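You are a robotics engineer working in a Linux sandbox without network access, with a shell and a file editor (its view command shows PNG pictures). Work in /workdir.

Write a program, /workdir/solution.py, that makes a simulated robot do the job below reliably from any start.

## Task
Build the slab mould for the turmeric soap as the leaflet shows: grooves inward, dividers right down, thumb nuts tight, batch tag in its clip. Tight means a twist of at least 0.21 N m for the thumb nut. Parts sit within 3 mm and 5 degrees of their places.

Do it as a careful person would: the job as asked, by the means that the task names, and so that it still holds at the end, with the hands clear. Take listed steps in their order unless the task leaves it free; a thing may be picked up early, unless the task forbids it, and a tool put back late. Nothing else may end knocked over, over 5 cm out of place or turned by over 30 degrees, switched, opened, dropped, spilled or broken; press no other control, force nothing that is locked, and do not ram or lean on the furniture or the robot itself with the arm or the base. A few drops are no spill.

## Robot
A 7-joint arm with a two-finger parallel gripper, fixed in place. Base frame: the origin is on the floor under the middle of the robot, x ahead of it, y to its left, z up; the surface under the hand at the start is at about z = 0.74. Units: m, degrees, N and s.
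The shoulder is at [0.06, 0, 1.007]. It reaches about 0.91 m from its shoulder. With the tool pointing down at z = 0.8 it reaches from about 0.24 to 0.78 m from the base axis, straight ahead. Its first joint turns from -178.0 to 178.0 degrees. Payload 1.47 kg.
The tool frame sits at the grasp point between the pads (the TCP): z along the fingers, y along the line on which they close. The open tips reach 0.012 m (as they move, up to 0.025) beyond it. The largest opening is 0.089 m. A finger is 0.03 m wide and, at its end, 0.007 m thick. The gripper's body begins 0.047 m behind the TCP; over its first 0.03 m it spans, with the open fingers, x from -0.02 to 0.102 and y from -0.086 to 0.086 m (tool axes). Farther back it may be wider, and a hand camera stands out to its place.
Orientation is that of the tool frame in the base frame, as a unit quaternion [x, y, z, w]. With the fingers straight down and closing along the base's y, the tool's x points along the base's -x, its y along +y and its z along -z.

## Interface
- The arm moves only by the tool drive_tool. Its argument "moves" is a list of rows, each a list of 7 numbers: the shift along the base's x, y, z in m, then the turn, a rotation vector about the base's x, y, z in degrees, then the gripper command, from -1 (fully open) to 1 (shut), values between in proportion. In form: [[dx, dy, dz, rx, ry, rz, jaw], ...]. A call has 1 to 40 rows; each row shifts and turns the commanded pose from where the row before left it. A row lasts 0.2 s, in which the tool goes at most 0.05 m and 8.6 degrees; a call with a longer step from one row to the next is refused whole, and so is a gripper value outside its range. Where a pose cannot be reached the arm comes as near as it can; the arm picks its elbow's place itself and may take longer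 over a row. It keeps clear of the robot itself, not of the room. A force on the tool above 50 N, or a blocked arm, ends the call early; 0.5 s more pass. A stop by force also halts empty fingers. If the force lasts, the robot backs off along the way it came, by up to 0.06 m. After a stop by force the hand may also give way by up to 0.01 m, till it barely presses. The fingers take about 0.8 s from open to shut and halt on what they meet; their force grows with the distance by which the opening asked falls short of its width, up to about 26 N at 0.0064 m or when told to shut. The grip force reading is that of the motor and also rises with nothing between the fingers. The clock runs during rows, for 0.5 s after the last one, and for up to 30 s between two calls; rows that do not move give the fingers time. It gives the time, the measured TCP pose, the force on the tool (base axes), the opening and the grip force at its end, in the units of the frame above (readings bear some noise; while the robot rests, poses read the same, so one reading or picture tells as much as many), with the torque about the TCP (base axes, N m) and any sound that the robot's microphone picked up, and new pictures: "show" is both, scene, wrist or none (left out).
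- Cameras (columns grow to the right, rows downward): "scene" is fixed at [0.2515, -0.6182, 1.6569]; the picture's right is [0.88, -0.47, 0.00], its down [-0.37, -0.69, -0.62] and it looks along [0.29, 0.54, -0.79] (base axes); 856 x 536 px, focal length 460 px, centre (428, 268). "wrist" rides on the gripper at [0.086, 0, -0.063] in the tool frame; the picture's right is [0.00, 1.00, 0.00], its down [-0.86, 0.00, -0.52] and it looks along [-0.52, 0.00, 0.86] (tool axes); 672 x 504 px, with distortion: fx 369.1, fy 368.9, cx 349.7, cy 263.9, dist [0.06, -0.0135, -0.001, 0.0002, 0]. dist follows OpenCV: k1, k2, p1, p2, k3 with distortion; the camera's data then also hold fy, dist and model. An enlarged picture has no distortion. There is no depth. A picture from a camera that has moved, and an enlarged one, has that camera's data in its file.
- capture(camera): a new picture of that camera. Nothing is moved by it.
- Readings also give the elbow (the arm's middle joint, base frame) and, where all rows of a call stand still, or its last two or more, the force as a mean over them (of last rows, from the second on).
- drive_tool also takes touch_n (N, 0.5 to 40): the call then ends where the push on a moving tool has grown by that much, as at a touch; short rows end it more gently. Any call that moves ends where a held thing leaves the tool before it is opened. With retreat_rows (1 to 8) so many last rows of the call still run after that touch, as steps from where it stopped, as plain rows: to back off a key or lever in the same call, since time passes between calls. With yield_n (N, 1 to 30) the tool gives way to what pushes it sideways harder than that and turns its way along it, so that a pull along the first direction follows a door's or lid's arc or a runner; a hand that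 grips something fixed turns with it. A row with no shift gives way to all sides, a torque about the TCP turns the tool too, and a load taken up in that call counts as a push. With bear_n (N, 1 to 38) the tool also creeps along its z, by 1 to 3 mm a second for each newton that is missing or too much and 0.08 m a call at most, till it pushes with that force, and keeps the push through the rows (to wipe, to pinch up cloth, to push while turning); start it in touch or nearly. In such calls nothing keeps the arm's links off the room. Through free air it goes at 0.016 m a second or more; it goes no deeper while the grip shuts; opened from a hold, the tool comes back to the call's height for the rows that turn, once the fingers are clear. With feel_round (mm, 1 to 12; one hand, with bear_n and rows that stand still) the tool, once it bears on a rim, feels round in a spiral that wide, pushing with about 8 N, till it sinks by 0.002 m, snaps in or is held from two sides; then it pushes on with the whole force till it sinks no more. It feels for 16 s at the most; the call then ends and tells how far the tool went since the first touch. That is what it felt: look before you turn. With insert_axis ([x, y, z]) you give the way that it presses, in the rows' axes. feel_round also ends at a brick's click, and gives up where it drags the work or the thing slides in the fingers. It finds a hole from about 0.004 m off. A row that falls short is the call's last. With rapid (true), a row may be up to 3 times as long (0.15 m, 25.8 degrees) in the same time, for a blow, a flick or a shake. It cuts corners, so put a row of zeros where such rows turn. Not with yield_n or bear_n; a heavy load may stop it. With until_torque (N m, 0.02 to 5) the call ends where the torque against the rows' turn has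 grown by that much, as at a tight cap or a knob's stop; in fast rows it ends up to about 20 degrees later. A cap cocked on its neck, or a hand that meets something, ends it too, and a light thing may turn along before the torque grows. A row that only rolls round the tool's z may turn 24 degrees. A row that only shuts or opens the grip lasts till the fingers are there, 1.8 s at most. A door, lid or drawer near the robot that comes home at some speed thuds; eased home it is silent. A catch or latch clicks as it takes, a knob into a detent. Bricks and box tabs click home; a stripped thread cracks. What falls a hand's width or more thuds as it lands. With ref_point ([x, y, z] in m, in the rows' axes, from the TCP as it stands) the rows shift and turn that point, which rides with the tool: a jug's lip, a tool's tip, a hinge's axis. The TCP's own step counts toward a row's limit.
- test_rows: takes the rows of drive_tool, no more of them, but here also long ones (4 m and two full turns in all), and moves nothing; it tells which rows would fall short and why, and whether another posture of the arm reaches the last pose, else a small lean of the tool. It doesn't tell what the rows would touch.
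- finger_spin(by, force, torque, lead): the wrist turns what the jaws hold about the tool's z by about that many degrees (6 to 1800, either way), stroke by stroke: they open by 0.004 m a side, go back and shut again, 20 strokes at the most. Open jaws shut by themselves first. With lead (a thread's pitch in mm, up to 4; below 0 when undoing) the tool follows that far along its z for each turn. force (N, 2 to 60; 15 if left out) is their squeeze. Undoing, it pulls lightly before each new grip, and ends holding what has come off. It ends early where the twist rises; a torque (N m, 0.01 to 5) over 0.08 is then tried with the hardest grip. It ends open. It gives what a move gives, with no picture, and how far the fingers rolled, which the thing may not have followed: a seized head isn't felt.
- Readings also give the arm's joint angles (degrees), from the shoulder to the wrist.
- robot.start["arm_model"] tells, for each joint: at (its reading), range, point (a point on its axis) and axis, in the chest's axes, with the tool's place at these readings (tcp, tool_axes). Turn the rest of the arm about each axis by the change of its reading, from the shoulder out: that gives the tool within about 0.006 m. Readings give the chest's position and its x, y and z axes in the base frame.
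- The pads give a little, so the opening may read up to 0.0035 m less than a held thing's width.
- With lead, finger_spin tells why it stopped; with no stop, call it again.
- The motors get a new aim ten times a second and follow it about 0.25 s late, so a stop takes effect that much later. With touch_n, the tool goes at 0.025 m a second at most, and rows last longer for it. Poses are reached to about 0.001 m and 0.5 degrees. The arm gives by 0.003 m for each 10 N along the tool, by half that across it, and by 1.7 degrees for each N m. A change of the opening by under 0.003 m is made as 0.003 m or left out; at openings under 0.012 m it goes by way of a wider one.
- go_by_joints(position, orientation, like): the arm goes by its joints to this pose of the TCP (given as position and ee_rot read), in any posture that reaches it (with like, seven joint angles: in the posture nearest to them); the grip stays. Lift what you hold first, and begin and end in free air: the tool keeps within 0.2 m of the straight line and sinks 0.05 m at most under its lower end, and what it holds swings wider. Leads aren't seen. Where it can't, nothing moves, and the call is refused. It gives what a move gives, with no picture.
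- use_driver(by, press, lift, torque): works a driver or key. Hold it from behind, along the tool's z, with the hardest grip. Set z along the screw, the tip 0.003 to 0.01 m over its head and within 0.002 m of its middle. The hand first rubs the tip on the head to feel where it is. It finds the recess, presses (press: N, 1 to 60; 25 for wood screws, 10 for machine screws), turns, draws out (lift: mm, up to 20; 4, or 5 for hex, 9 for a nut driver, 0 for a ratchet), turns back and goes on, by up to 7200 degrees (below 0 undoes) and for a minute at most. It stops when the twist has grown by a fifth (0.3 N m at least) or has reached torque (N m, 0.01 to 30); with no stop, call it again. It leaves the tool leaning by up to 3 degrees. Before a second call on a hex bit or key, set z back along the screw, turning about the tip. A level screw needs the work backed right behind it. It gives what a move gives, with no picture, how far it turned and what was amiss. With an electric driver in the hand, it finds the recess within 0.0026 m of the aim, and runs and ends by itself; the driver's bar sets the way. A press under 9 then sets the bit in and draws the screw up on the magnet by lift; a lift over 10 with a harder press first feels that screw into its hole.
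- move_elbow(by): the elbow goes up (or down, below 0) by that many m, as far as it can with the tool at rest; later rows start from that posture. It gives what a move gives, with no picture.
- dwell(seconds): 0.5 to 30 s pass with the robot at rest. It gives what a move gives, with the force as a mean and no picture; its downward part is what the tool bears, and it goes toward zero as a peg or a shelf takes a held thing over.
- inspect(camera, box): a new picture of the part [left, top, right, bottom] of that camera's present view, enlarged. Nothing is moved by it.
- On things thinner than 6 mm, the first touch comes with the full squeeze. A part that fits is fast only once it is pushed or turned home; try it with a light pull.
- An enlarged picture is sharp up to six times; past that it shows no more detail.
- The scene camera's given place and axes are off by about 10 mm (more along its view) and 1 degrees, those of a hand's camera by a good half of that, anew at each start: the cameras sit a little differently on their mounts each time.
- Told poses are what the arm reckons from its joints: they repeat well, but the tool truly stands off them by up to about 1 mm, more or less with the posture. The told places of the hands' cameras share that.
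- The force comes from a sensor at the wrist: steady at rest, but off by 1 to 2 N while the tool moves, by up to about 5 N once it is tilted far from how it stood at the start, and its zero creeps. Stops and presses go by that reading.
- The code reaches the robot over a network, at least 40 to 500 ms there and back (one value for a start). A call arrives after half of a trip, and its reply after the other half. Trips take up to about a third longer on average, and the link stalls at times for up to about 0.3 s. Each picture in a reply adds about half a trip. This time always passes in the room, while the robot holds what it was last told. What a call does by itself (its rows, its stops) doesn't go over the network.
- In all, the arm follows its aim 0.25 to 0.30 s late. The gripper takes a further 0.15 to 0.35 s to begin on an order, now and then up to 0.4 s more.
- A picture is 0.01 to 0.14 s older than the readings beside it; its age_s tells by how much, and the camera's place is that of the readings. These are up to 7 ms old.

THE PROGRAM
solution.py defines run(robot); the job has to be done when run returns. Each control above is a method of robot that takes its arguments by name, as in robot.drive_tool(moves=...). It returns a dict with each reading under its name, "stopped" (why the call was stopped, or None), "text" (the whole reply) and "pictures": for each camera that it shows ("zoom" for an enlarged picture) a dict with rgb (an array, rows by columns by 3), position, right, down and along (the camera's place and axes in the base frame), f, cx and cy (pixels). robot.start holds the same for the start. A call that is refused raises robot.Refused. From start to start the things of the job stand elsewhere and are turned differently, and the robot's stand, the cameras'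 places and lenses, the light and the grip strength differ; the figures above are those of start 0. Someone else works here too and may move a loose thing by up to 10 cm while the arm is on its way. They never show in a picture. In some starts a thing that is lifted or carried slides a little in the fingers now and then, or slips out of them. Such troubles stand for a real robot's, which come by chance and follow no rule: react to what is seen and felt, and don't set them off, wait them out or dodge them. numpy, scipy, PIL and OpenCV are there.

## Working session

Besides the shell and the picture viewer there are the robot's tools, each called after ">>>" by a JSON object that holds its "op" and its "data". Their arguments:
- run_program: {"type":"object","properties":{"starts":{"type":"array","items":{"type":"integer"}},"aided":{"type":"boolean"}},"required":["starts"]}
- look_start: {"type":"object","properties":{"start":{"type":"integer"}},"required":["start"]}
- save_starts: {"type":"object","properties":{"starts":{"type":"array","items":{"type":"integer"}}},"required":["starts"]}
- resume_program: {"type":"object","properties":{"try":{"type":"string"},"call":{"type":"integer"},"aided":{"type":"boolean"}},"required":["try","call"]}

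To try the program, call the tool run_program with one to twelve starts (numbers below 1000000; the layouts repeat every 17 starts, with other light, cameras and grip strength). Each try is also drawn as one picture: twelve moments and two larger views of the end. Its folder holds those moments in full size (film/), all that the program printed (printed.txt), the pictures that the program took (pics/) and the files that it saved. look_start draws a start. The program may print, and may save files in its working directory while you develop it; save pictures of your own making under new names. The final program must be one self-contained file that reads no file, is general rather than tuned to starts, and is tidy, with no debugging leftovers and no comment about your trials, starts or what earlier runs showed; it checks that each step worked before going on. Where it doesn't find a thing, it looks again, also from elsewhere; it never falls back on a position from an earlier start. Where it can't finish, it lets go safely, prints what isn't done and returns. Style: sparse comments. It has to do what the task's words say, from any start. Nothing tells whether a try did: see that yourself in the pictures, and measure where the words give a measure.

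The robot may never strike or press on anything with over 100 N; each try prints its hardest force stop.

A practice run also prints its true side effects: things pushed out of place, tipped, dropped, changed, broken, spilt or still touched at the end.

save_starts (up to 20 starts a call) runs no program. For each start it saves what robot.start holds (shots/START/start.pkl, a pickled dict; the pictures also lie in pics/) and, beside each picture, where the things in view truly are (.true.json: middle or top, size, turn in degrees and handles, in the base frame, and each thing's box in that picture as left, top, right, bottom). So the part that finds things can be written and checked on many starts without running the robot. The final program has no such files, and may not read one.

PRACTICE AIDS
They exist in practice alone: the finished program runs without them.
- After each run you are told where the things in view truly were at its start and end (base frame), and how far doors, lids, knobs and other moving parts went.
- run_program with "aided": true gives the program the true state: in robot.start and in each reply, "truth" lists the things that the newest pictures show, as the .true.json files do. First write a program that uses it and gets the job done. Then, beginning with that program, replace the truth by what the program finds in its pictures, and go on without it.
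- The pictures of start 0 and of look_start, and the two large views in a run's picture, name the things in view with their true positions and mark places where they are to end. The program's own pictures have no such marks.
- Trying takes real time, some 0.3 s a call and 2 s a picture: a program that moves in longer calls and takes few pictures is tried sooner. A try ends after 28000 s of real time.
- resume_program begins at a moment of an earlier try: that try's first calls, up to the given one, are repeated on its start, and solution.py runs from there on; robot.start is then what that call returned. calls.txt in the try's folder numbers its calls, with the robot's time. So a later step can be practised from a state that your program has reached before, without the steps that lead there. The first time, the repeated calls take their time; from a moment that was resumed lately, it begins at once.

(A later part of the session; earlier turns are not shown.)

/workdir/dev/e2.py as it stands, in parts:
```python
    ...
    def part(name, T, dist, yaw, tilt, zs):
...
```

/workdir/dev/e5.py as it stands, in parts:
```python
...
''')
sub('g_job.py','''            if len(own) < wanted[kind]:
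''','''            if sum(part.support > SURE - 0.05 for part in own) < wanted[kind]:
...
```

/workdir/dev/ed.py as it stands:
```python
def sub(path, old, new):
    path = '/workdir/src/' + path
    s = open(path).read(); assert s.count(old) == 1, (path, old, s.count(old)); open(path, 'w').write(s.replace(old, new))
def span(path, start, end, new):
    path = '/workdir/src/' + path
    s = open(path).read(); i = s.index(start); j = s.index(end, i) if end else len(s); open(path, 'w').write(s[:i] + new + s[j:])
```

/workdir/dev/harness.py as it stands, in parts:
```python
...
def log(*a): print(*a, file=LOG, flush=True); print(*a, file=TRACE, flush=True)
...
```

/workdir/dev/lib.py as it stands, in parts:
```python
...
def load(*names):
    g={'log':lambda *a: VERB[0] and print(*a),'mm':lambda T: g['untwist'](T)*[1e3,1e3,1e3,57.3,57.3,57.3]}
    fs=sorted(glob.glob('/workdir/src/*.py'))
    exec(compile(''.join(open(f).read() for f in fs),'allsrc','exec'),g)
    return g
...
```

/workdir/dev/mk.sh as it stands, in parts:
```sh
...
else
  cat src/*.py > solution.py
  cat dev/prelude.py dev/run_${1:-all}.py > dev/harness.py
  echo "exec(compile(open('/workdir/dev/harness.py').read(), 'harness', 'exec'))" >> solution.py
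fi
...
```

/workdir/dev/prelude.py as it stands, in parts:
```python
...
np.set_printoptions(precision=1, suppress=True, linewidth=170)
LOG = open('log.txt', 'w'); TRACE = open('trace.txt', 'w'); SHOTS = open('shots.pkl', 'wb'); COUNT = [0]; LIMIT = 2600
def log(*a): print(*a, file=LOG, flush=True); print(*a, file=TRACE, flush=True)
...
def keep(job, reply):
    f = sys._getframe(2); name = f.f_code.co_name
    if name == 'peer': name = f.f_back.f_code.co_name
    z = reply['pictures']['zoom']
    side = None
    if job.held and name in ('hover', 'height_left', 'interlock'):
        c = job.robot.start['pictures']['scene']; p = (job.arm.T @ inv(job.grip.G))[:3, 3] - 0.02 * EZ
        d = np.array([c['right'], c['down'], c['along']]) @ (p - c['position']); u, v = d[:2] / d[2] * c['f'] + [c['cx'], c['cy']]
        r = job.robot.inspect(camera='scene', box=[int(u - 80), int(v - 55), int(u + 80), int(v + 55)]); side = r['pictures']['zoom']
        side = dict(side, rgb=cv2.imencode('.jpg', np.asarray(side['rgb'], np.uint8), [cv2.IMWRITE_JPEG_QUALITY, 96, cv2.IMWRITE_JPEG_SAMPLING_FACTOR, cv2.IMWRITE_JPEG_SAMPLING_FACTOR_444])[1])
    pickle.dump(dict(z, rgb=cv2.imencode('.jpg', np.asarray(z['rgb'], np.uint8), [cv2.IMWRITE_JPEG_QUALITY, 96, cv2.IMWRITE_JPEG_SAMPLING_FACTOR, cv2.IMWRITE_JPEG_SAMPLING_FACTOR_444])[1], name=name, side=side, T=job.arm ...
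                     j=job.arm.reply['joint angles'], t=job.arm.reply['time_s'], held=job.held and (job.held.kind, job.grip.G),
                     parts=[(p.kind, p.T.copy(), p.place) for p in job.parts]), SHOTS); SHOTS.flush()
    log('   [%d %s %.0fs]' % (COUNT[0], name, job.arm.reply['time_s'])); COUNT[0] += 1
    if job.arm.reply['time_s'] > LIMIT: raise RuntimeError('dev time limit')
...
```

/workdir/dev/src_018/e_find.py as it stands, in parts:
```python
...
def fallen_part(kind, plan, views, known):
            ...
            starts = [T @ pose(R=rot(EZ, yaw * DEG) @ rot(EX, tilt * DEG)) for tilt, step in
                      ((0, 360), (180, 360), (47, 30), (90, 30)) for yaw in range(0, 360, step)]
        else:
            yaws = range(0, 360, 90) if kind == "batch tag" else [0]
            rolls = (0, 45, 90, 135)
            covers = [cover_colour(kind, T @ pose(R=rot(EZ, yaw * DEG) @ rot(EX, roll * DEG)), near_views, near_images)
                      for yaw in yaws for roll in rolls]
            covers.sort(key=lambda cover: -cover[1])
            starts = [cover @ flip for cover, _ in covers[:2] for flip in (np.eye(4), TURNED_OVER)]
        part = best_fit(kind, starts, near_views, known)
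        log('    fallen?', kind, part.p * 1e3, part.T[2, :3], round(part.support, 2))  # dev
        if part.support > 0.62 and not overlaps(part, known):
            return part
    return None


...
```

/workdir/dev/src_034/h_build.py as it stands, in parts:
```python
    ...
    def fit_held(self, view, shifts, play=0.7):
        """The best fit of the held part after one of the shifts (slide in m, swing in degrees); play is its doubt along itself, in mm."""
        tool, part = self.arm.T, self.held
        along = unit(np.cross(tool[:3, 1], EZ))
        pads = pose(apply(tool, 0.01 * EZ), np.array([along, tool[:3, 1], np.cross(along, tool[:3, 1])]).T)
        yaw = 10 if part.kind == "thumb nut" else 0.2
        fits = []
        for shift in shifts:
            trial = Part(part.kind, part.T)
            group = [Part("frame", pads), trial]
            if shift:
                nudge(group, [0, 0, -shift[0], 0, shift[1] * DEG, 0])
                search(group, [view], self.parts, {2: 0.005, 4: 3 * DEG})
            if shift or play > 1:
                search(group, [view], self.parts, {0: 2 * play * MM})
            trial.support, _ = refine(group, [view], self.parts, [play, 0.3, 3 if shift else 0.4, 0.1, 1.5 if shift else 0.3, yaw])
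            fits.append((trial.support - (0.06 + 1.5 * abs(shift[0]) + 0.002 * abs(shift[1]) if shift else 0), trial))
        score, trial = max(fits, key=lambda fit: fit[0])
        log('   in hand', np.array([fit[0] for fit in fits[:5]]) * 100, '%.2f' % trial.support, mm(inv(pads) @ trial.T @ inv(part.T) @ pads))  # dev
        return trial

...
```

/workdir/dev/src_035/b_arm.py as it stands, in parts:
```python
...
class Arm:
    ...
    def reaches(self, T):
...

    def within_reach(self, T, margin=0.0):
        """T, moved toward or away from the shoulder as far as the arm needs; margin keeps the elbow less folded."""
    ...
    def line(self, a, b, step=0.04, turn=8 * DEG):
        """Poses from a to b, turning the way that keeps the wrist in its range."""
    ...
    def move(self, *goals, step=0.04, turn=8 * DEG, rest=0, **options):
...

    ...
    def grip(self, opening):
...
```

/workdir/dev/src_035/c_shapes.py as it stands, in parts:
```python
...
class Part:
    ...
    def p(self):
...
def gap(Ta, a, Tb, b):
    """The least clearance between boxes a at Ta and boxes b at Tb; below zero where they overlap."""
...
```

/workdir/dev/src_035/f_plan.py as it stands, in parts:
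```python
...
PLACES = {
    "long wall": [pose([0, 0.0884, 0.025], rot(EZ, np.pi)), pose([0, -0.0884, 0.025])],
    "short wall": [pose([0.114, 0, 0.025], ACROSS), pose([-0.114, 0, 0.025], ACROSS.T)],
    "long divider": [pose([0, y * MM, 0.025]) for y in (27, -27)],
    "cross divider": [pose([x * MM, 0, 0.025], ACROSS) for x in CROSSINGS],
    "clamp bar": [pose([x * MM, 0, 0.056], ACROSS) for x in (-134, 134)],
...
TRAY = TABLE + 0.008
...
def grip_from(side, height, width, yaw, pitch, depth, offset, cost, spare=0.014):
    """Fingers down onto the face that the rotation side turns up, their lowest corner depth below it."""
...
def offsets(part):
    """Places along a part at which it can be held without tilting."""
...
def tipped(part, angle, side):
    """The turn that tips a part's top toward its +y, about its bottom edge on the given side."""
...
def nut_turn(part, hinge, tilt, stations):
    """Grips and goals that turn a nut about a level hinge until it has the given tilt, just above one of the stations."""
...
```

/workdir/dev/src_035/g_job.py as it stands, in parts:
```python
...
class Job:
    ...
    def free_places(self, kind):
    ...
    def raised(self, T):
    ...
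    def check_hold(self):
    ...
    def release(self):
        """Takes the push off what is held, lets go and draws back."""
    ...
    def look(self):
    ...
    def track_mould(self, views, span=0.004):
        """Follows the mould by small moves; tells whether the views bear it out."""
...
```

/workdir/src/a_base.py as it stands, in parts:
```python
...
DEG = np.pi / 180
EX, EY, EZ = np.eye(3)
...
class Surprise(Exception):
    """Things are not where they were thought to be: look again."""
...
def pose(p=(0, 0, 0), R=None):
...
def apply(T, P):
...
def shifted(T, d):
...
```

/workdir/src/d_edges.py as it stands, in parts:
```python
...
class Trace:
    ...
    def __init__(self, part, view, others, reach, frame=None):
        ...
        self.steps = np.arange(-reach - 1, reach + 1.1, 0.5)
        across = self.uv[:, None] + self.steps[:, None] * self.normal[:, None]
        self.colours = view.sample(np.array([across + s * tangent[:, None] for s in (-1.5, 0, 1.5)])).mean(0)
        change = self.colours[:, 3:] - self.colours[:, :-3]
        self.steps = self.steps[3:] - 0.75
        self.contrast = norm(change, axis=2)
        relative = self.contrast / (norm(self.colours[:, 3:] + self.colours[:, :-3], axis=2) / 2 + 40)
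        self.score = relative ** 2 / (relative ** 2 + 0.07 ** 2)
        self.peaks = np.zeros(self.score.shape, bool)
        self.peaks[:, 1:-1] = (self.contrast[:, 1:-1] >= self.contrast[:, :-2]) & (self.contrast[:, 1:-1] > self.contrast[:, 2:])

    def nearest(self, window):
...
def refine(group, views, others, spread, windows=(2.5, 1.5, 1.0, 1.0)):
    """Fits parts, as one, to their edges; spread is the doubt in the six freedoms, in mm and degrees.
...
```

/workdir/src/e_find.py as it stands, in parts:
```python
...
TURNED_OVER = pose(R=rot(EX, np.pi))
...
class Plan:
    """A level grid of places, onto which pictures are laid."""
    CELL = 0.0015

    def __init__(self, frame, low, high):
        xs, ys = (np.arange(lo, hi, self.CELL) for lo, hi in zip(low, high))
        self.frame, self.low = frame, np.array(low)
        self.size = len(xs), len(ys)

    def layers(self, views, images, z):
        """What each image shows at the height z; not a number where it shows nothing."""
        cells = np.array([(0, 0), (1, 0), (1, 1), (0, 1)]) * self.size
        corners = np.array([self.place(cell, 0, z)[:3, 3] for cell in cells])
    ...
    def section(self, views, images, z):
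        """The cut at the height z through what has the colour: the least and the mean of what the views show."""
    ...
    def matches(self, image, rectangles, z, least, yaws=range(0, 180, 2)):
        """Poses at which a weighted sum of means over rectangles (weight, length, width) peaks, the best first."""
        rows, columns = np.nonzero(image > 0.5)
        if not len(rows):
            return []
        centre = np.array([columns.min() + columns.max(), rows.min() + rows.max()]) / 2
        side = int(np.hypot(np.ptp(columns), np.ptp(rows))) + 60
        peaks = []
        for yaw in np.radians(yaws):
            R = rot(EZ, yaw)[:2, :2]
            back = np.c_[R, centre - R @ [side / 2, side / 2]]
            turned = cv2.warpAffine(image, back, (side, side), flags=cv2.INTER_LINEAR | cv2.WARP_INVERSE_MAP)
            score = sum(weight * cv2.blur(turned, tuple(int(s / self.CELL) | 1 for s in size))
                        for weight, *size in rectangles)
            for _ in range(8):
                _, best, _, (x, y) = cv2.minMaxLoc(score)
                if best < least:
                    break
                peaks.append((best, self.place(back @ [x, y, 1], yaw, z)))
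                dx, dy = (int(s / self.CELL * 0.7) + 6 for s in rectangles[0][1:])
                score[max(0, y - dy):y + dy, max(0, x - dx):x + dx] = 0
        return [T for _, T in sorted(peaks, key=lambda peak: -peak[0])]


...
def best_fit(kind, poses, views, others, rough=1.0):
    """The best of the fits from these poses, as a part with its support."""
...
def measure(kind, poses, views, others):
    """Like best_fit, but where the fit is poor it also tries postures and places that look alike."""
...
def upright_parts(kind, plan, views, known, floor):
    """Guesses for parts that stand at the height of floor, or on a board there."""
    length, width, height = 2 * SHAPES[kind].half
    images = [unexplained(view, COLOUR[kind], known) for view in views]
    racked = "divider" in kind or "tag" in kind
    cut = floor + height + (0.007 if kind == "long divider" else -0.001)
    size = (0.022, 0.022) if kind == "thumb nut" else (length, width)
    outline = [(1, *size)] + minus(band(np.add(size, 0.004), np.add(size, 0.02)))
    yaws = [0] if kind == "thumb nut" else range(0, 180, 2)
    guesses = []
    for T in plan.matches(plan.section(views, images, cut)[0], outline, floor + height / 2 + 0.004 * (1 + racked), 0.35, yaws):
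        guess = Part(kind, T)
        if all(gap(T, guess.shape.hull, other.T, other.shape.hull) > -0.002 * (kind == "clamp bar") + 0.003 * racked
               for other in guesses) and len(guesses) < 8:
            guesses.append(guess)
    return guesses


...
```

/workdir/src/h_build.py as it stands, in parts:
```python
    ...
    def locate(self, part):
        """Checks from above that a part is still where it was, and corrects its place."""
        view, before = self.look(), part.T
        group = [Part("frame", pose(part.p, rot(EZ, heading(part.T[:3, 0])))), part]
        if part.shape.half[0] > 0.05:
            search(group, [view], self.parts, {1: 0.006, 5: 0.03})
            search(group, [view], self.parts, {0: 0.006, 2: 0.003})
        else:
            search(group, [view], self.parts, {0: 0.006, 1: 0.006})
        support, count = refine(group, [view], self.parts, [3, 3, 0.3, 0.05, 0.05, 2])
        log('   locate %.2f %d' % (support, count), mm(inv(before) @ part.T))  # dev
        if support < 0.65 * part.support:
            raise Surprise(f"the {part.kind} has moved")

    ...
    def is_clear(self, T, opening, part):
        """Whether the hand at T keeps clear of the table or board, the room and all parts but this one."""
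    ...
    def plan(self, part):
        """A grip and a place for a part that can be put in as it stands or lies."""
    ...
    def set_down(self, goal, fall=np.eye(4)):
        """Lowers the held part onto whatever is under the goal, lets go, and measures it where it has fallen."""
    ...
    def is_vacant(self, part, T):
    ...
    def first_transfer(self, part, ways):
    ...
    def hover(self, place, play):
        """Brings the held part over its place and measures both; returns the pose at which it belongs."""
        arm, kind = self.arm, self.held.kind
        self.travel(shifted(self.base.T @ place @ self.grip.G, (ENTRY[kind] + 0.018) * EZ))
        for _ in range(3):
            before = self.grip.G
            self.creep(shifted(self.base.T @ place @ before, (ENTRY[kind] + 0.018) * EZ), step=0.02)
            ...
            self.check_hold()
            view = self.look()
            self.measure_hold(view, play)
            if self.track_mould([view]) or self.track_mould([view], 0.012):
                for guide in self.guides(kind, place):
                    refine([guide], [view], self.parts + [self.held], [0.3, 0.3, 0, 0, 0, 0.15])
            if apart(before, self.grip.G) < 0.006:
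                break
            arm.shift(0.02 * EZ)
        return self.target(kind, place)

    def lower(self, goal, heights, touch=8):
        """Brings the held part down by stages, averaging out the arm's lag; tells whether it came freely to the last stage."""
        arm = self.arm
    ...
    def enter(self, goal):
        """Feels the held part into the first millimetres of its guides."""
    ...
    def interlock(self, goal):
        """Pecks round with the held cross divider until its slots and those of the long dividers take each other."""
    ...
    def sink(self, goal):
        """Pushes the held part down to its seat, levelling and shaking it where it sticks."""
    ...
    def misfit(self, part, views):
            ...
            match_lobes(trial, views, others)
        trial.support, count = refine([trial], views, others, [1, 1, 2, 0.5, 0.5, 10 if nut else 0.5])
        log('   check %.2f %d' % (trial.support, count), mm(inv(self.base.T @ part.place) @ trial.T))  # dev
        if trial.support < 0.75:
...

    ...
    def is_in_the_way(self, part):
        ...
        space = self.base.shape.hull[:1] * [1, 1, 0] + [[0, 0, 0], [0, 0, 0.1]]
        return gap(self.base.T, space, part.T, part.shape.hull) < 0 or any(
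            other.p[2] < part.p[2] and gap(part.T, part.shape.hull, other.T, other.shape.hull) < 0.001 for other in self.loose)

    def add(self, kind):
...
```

```bash
cd /workdir && python - <<'E'
s=open('dev/prelude.py').read()
s=s.replace("if job.held and name in ('hover', 'height_left', 'interlock'):","if False:").replace("LIMIT = 2600","LIMIT = 3400")
open('dev/prelude.py','w').write(s)
E
dev/mk.sh final; awk 'length>130' solution.py | wc -l; awk 'length>120' solution.py | wc -l; python -m pyflakes solution.py 2>&1 | head; grep -n "log(\|keep(\|usage(\|mm(" solution.py | grep -v "np.log(" | head; python - <<'E'
import ast,re
src=open('/workdir/solution.py').read(); t=ast.parse(src)
names=[n.name for n in ast.walk(t) if isinstance(n,(ast.FunctionDef,ast.ClassDef))]+[x.id for n in t.body if isinstance(n,ast.Assign) for y in n.targets for x in ast.walk(y) if isinstance(x,ast.Name)]
print([n for n in names if len(re.findall(r'\b'+n+r'\b',src))<2])
for f in ast.walk(t):
    if isinstance(f,ast.FunctionDef):
        st={x.id for x in ast.walk(f) if isinstance(x,ast.Name) and isinstance(x.ctx,ast.Store)}|{a.arg for a in f.args.args}
        ld={x.id for x in ast.walk(f) if isinstance(x,ast.Name) and isinstance(x.ctx,ast.Load)}
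        if st-ld-{'_','self'}: print(f.name,st-ld)
E
```

```text
built 1992
9
56
python3.13: No module named pyflakes
['run']
locate {'count', 'before'}
misfit {'count'}
```

```bash
cd /workdir/dev && python - <<'E'
from ed import *
sub('g_job.py','''        view, before = self.look(), part.T
''','''        view = self.look()
        before = part.T  # dev
''')
sub('g_job.py','''        support, count = refine(group, [view], self.parts, [3, 3, 0.3, 0.05, 0.05, 2])
        log('   locate %.2f %d' % (support, count),''','''        support, _ = refine(group, [view], self.parts, [3, 3, 0.3, 0.05, 0.05, 2])
        log('   locate %.2f' % support,''')
sub('h_build.py','trial.support, count = refine(','trial.support, _ = refine(')
sub('h_build.py',"log('   check %.2f %d' % (trial.support, count),","log('   check %.2f' % trial.support,")
E
grep -n '.\{127,\}' ../src/*.py | grep -v '# dev$'
```

```text
../src/d_edges.py:124:        self.peaks[:, 1:-1] = (self.contrast[:, 1:-1] >= self.contrast[:, :-2]) & (self.contrast[:, 1:-1] > self.contrast[:, 2:])
../src/d_edges.py:172:    """One robust step of least squares, in units of the doubt; total is the way already gone. Also how well each point fits."""
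../src/d_edges.py:238:        shares += list(trace.contrast[rows, k] / (norm(trace.colours[rows, k + 10] - trace.colours[rows, k - 7], axis=1) + 1e-6))
../src/e_find.py:55:            layer = cv2.warpPerspective(image, H, self.size, flags=cv2.INTER_LINEAR | cv2.WARP_INVERSE_MAP, borderValue=np.nan)
../src/e_find.py:64:        return np.nan_to_num([np.fmin.reduce(layers), np.nansum(layers, 0) / np.maximum(seen, 1)]) * (seen >= min(2, len(views)))
../src/e_find.py:192:    if any(norm((apply(others[0].T, place[:3, 3]) - part.p)[:2]) < 0.008 for place in PLACES[part.kind]) and part.T[2, 2] > 0.9:
../src/e_find.py:207:    for T in plan.matches(plan.section(views, images, cut)[0], outline, floor + height / 2 + 0.004 * (1 + racked), 0.35, yaws):
../src/e_find.py:279:        starts = [pose(covers[0][0][:3, 3])] if nut else [cover @ flip for cover, _ in covers[:2] for flip in (np.eye(4), TURNED_OVER)]
../src/e_find.py:300:        return best_fit(part.kind, [part.T], views, mould + [other for other in earlier if norm(other.p - part.p) > 0.01], 0.5)
../src/f_plan.py:83:    return [grip_from(side, half[1], 0.05, yaw, pitch, depth - 0.0015 * narrow, offset + middle, narrow, 0.014 - 0.008 * narrow)
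../src/f_plan.py:114:    ends = [] if part.kind in ("long wall", "batch tag") else [s * (half[0] - x) for s in (1, -1) for x in (0.012, 0.004, -0.002)]
../src/g_job.py:59:            stop = arm.move(start, *[self.raised(P) for P in arm.line(start, end, 0.034, 7 * DEG)], step=0.045, turn=8.4 * DEG, rest=2)
../src/g_job.py:195:            earlier += [Part(kind, shifted(self.base.T @ place, z * EZ)) for place in self.free_places(kind) for z in (0, 0.006)]
../src/h_build.py:86:                options += [(grip.cost + 3 * failures + cost + max(abs(arm.swivel(start)), abs(arm.swivel(T @ grip.G))), k, grip)
../src/h_build.py:165:        return np.array([gap(T, part.shape.hull, other.T, other.shape.hull) for other in self.parts + self.room if other is not part])
../src/h_build.py:175:            if self.is_vacant(part, shifted(T, 0.012 * EZ)) and gap(T, part.shape.hull, self.base.T, self.base.shape.hull[1:]) > 0.008:
../src/h_build.py:183:        """Ways to set a nut down in the middle of an emptied rack: upright, or else on its side so that it can be righted next."""
../src/h_build.py:184:        racks_at = [rack.p * [1, 1, 0] + TRAY * EZ for rack in self.room if rack.kind == "rack" and rack.shape.hull[1, 0, 0] > 0]
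../src/h_build.py:193:            halfway = [station for station, nut in zip(stations, laid) if self.first_transfer(nut, [nut_turn(nut, nut.T[:3, 1], 0, stations)])]
../src/h_build.py:237:            if all(self.arm.reaches(P) and self.is_clear(P, 0.005, part) for P in (T, shifted(T, step / 2), shifted(T, step))):
../src/h_build.py:253:        """Slides a part, with the fingertips pressed on it, to where it can be taken; as a last resort, to where it has most room."""
../src/h_build.py:331:        """Brings the held part down by stages, averaging out the arm's lag; tells whether it came freely to the last stage."""
../src/h_build.py:484:            if part.kind != "thumb nut" and self.enter(goal) and (part.kind != "cross divider" or self.interlock(goal)) and self.sink(goal):
../src/h_build.py:508:            starts = [shifted(part.T, z * EZ) for z in (0, 0.008, 0.018, 0.03)] + [part.T @ tipped(part, a, 0) for a in (6, -6)]
../src/h_build.py:545:        """Takes a loose part that has come to sit in a free place as put in; a nut there is tightened. Tells whether it sat so."""
../src/h_build.py:569:            other.p[2] < part.p[2] and gap(part.T, part.shape.hull, other.T, other.shape.hull) < 0.001 for other in self.loose)Traceback (most recent call last):
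  File "<stdin>", line 2, in <module>
  File "/workdir/dev/ed.py", line 3, in sub
    s = open(path).read(); assert s.count(old) == 1, (path, old, s.count(old)); open(path, 'w').write(s.replace(old, new))
                                  ^^^^^^^^^^^^^^^^^
AssertionError: ('/workdir/src/g_job.py', '        view, before = self.look(), part.T\n', 0)
```

```bash
cd /workdir/dev && cat >> ed.py <<'E'
def rep(old, new):
    import glob
    hits = [f for f in glob.glob('/workdir/src/*.py') if old in open(f).read()]
    assert len(hits) == 1, (old, hits)
    sub(hits[0].split('/')[-1], old, new)
E
python - <<'E'
from ed import *
rep('''        view, before = self.look(), part.T
''','''        view = self.look()
        before = part.T  # dev
''')
rep('''        support, count = refine(group, [view], self.parts, [3, 3, 0.3, 0.05, 0.05, 2])
        log('   locate %.2f %d' % (support, count),''','''        support, _ = refine(group, [view], self.parts, [3, 3, 0.3, 0.05, 0.05, 2])
        log('   locate %.2f' % support,''')
rep('trial.support, count = refine(','trial.support, _ = refine(')
rep("log('   check %.2f %d' % (trial.support, count),","log('   check %.2f' % trial.support,")
rep('''        self.peaks = np.zeros(self.score.shape, bool)
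        self.peaks[:, 1:-1] = (self.contrast[:, 1:-1] >= self.contrast[:, :-2]) & (self.contrast[:, 1:-1] > self.contrast[:, 2:])
''','''        rise = np.diff(self.contrast, axis=1)
        self.peaks = np.pad((rise[:, :-1] >= 0) & (rise[:, 1:] < 0), ((0, 0), (1, 1)))
''')
rep('''    """One robust step of least squares, in units of the doubt; total is the way already gone. Also how well each point fits."""''',
'''    """One robust step of least squares in units of the doubt, and how well each point fits; total is the way so far."""''')
rep('''        shares += list(trace.contrast[rows, k] / (norm(trace.colours[rows, k + 10] - trace.colours[rows, k - 7], axis=1) + 1e-6))
''','''        whole = norm(trace.colours[rows, k + 10] - trace.colours[rows, k - 7], axis=1)
        shares += list(trace.contrast[rows, k] / (whole + 1e-6))
''')
rep('''            layer = cv2.warpPerspective(image, H, self.size, flags=cv2.INTER_LINEAR | cv2.WARP_INVERSE_MAP, borderValue=np.nan)''',
'''            layer = cv2.warpPerspective(image, H, self.size, flags=self.BACKWARD, borderValue=np.nan)''')
rep('flags=cv2.INTER_LINEAR | cv2.WARP_INVERSE_MAP)','flags=self.BACKWARD)')
rep('''    CELL = 0.0015
''','''    CELL = 0.0015
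    BACKWARD = cv2.INTER_LINEAR | cv2.WARP_INVERSE_MAP
''')
rep('''        return np.nan_to_num([np.fmin.reduce(layers), np.nansum(layers, 0) / np.maximum(seen, 1)]) * (seen >= min(2, len(views)))
''','''        least, mean = np.fmin.reduce(layers), np.nansum(layers, 0) / np.maximum(seen, 1)
        return np.nan_to_num([least, mean]) * (seen >= min(2, len(views)))
''')
rep('''    if any(norm((apply(others[0].T, place[:3, 3]) - part.p)[:2]) < 0.008 for place in PLACES[part.kind]) and part.T[2, 2] > 0.9:
''','''    off_place = min(norm((apply(others[0].T, place[:3, 3]) - part.p)[:2]) for place in PLACES[part.kind])
    if off_place < 0.008 and part.T[2, 2] > 0.9:
''')
rep('''    guesses = []
    for T in plan.matches(plan.section(views, images, cut)[0], outline, floor + height / 2 + 0.004 * (1 + racked), 0.35, yaws):
''','''    middle, guesses = floor + height / 2 + 0.004 * (1 + racked), []
    for T in plan.matches(plan.section(views, images, cut)[0], outline, middle, 0.35, yaws):
''')
rep('''        starts = [pose(covers[0][0][:3, 3])] if nut else [cover @ flip for cover, _ in covers[:2] for flip in (np.eye(4), TURNED_OVER)]
        part = measure(kind, starts, near_views, known)
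''','''        starts = [cover @ flip for cover, _ in covers[:2] for flip in (np.eye(4), TURNED_OVER)]
        part = measure(kind, [pose(starts[0][:3, 3])] if nut else starts, near_views, known)
''')
rep('''        return best_fit(part.kind, [part.T], views, mould + [other for other in earlier if norm(other.p - part.p) > 0.01], 0.5)
''','''        neighbours = [other for other in earlier if norm(other.p - part.p) > 0.01]
        return best_fit(part.kind, [part.T], views, mould + neighbours, 0.5)
''')
rep('''    return [grip_from(side, half[1], 0.05, yaw, pitch, depth - 0.0015 * narrow, offset + middle, narrow, 0.014 - 0.008 * narrow)
            for yaw, pitch, offset, narrow in product((0, 180), pitches, offsets(part), (0, 1))]
''','''    ways = product((0, 180), pitches, offsets(part), ((depth, 0, 0.014), (depth - 0.0015, 1, 0.006)))
    return [grip_from(side, half[1], 0.05, yaw, pitch, deep, offset + middle, cost, spare)
            for yaw, pitch, offset, (deep, cost, spare) in ways]
''')
rep('''    ends = [] if part.kind in ("long wall", "batch tag") else [s * (half[0] - x) for s in (1, -1) for x in (0.012, 0.004, -0.002)]
''','''    insets = () if part.kind in ("long wall", "batch tag") else (0.012, 0.004, -0.002)
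    ends = [side * (half[0] - inset) for side in (1, -1) for inset in insets]
''')
rep('''            stop = arm.move(start, *[self.raised(P) for P in arm.line(start, end, 0.034, 7 * DEG)], step=0.045, turn=8.4 * DEG, rest=2)
''','''            way = [self.raised(P) for P in arm.line(start, end, 0.034, 7 * DEG)]
            stop = arm.move(start, *way, step=0.045, turn=8.4 * DEG, rest=2)
''')
rep('''            earlier += [Part(kind, shifted(self.base.T @ place, z * EZ)) for place in self.free_places(kind) for z in (0, 0.006)]
''','''            earlier += [Part(kind, shifted(self.base.T @ place, z * EZ))
                        for place in self.free_places(kind) for z in (0, 0.006)]
''')
rep('''                options += [(grip.cost + 3 * failures + cost + max(abs(arm.swivel(start)), abs(arm.swivel(T @ grip.G))), k, grip)
                            for k, (cost, T) in enumerate(goals)]
''','''                for k, (cost, T) in enumerate(goals):
                    swivel = max(abs(arm.swivel(start)), abs(arm.swivel(T @ grip.G)))
                    options.append((grip.cost + 3 * failures + cost + swivel, k, grip))
''')
rep('''        return np.array([gap(T, part.shape.hull, other.T, other.shape.hull) for other in self.parts + self.room if other is not part])
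''','''        return np.array([gap(T, part.shape.hull, other.T, other.shape.hull)
                         for other in self.parts + self.room if other is not part])
''')
rep('''            if self.is_vacant(part, shifted(T, 0.012 * EZ)) and gap(T, part.shape.hull, self.base.T, self.base.shape.hull[1:]) > 0.008:
''','''            off_studs = gap(T, part.shape.hull, self.base.T, self.base.shape.hull[1:])
            if off_studs > 0.008 and self.is_vacant(part, shifted(T, 0.012 * EZ)):
''')
rep('Ways to set a nut down in the middle of an emptied rack: upright, or else on its side so that it can be righted next.','Ways to set a nut down in an emptied rack: upright, or else on its side so that it can be righted next.')
rep('''        racks_at = [rack.p * [1, 1, 0] + TRAY * EZ for rack in self.room if rack.kind == "rack" and rack.shape.hull[1, 0, 0] > 0]
''','''        racks_at = [rack.p * [1, 1, 0] + TRAY * EZ for rack in self.room
                    if rack.kind == "rack" and rack.shape.hull[1, 0, 0] > 0]
''')
rep('''            halfway = [station for station, nut in zip(stations, laid) if self.first_transfer(nut, [nut_turn(nut, nut.T[:3, 1], 0, stations)])]
''','''            halfway = [station for station, nut in zip(stations, laid)
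                       if self.first_transfer(nut, [nut_turn(nut, nut.T[:3, 1], 0, stations)])]
''')
rep('''            if all(self.arm.reaches(P) and self.is_clear(P, 0.005, part) for P in (T, shifted(T, step / 2), shifted(T, step))):
''','''            way = T, shifted(T, step / 2), shifted(T, step)
            if all(self.arm.reaches(P) and self.is_clear(P, 0.005, part) for P in way):
''')
rep('Slides a part, with the fingertips pressed on it, to where it can be taken; as a last resort, to where it has most room.','Slides a part under the fingertips to where it can be taken; as a last resort, to where it has most room.')
rep("Brings the held part down by stages, averaging out the arm's lag; tells whether it came freely to the last stage.","Lowers the held part by stages, averaging out the arm's lag; tells whether it came freely to the last one.")
rep('''            if part.kind != "thumb nut" and self.enter(goal) and (part.kind != "cross divider" or self.interlock(goal)) and self.sink(goal):
                self.release()
                return goal
''','''            entered = part.kind != "thumb nut" and self.enter(goal)
            if entered and (part.kind != "cross divider" or self.interlock(goal)) and self.sink(goal):
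                self.release()
                return goal
''')
rep('''            starts = [shifted(part.T, z * EZ) for z in (0, 0.008, 0.018, 0.03)] + [part.T @ tipped(part, a, 0) for a in (6, -6)]
''','''            starts = [shifted(part.T, z * EZ) for z in (0, 0.008, 0.018, 0.03)]
            starts += [part.T @ tipped(part, angle, 0) for angle in (6, -6)]
''')
rep('Takes a loose part that has come to sit in a free place as put in; a nut there is tightened. Tells whether it sat so.','Tells whether a loose part has come to sit in a free place; if so it counts as put in, a nut once tightened.')
rep('''        return gap(self.base.T, space, part.T, part.shape.hull) < 0 or any(
            other.p[2] < part.p[2] and gap(part.T, part.shape.hull, other.T, other.shape.hull) < 0.001 for other in self.loose)
''','''        below = [other for other in self.loose if other.p[2] < part.p[2]]
        return (gap(self.base.T, space, part.T, part.shape.hull) < 0
                or any(gap(part.T, part.shape.hull, other.T, other.shape.hull) < 0.001 for other in below))
''')
E
cd .. && dev/mk.sh all
```

```text
built 2044
```

```bash
cd /workdir && for f in runs/02[6-9]*/log.txt runs/03*/log.txt; do awk -v f=$f '/\[[0-9]+ /{last=$2} /^   mould/{ if(last=="hover" && ($2<0.72 || $3<40)) print f,$0}' $f; done | cut -c1-140 | head -30
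```

```text
runs/026_start127/log.txt    mould 1.00 34 [ 0.   0.3 -0.   0.  -0.  -0. ]
runs/026_start135/log.txt    mould 1.00 34 [ 0.3  0.5 -0.   0.  -0.  -0. ]
runs/030_start4/log.txt    mould 1.00 32 [ 0.1  0.  -0.   0.  -0.  -0. ]
runs/031_start4/log.txt    mould 1.00 32 [-0.7 -0.1 -0.  -0.   0.   0. ]
runs/032_start135/log.txt    mould 1.00 35 [ 0.3  0.5 -0.   0.  -0.  -0.1]
runs/032_start160/log.txt    mould 1.00 36 [ 0.8  0.9  0.   0.  -0.  -0. ]
runs/033_start171/log.txt    mould 1.00 36 [ 0.4  0.1 -0.  -0.   0.  -0. ]
runs/033_start172/log.txt    mould 1.00 36 [-0.5 -0.3  0.  -0.   0.   0. ]
runs/033_start174/log.txt    mould 1.00 39 [ 0.6  0.2 -0.   0.  -0.  -0.1]
runs/033_start175/log.txt    mould 1.00 35 [-0.3  0.3 -0.  -0.   0.   0.1]
runs/033_start178/log.txt    mould 1.00 38 [ 0. -0.  0. -0.  0. -0.]
runs/033_start179/log.txt    mould 1.00 36 [-0.2  0.3 -0.   0.  -0.   0. ]
runs/033_start179/log.txt    mould 0.71 1048 [-0.5 -0.4 -0.1 -0.  -0.   0. ]
runs/034_start182/log.txt    mould 1.00 33 [-2.1 -1.2 -0.  -0.   0.   0.1]
runs/034_start182/log.txt    mould 0.62 510 [-2.7 -2.9 -0.  -0.   0.   0.4]
runs/034_start186/log.txt    mould 1.00 38 [-0.1  1.  -0.   0.   0.   0.1]
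runs/034_start189/log.txt    mould 1.00 33 [-0.1 -0.4 -0.  -0.   0.  -0. ]
runs/035_start172/log.txt    mould 1.00 36 [-0.  -0.2  0.  -0.   0.   0. ]
runs/035_start174/log.txt    mould 1.00 39 [ 0.3  0.1 -0.  -0.  -0.  -0.1]
runs/035_start175/log.txt    mould 1.00 36 [-0.5  0.1 -0.  -0.   0.   0. ]
runs/035_start179/log.txt    mould 0.99 35 [ 0.1  0.4  0.   0.  -0.  -0. ]
runs/035_start182/log.txt    mould 0.99 33 [-0.7 -1.1 -0.   0.  -0.  -0. ]
runs/035_start189/log.txt    mould 1.00 32 [-0.2 -0.   0.  -0.   0.  -0. ]
```

```bash
cd /workdir/dev && python - <<'E'
from ed import *
rep('''                    refine([guide], [view], self.parts + [self.held], [0.3, 0.3, 0, 0, 0, 0.15])
''','''                    refine([guide], [view], self.parts + [self.held], [0.3, 0.3, 0, 0, 0, 0.15])
            else:
                arm.move(arm.within_reach(shifted(arm.aim, 0.1 * EZ)), rest=3)
                self.check_hold()
                if not self.track_mould([self.look()], 0.015):
                    self.set_down(self.taken_at)
                    raise Surprise("the mould has moved")
''')
E
cd .. && dev/mk.sh all
```

```text
built 2050
```

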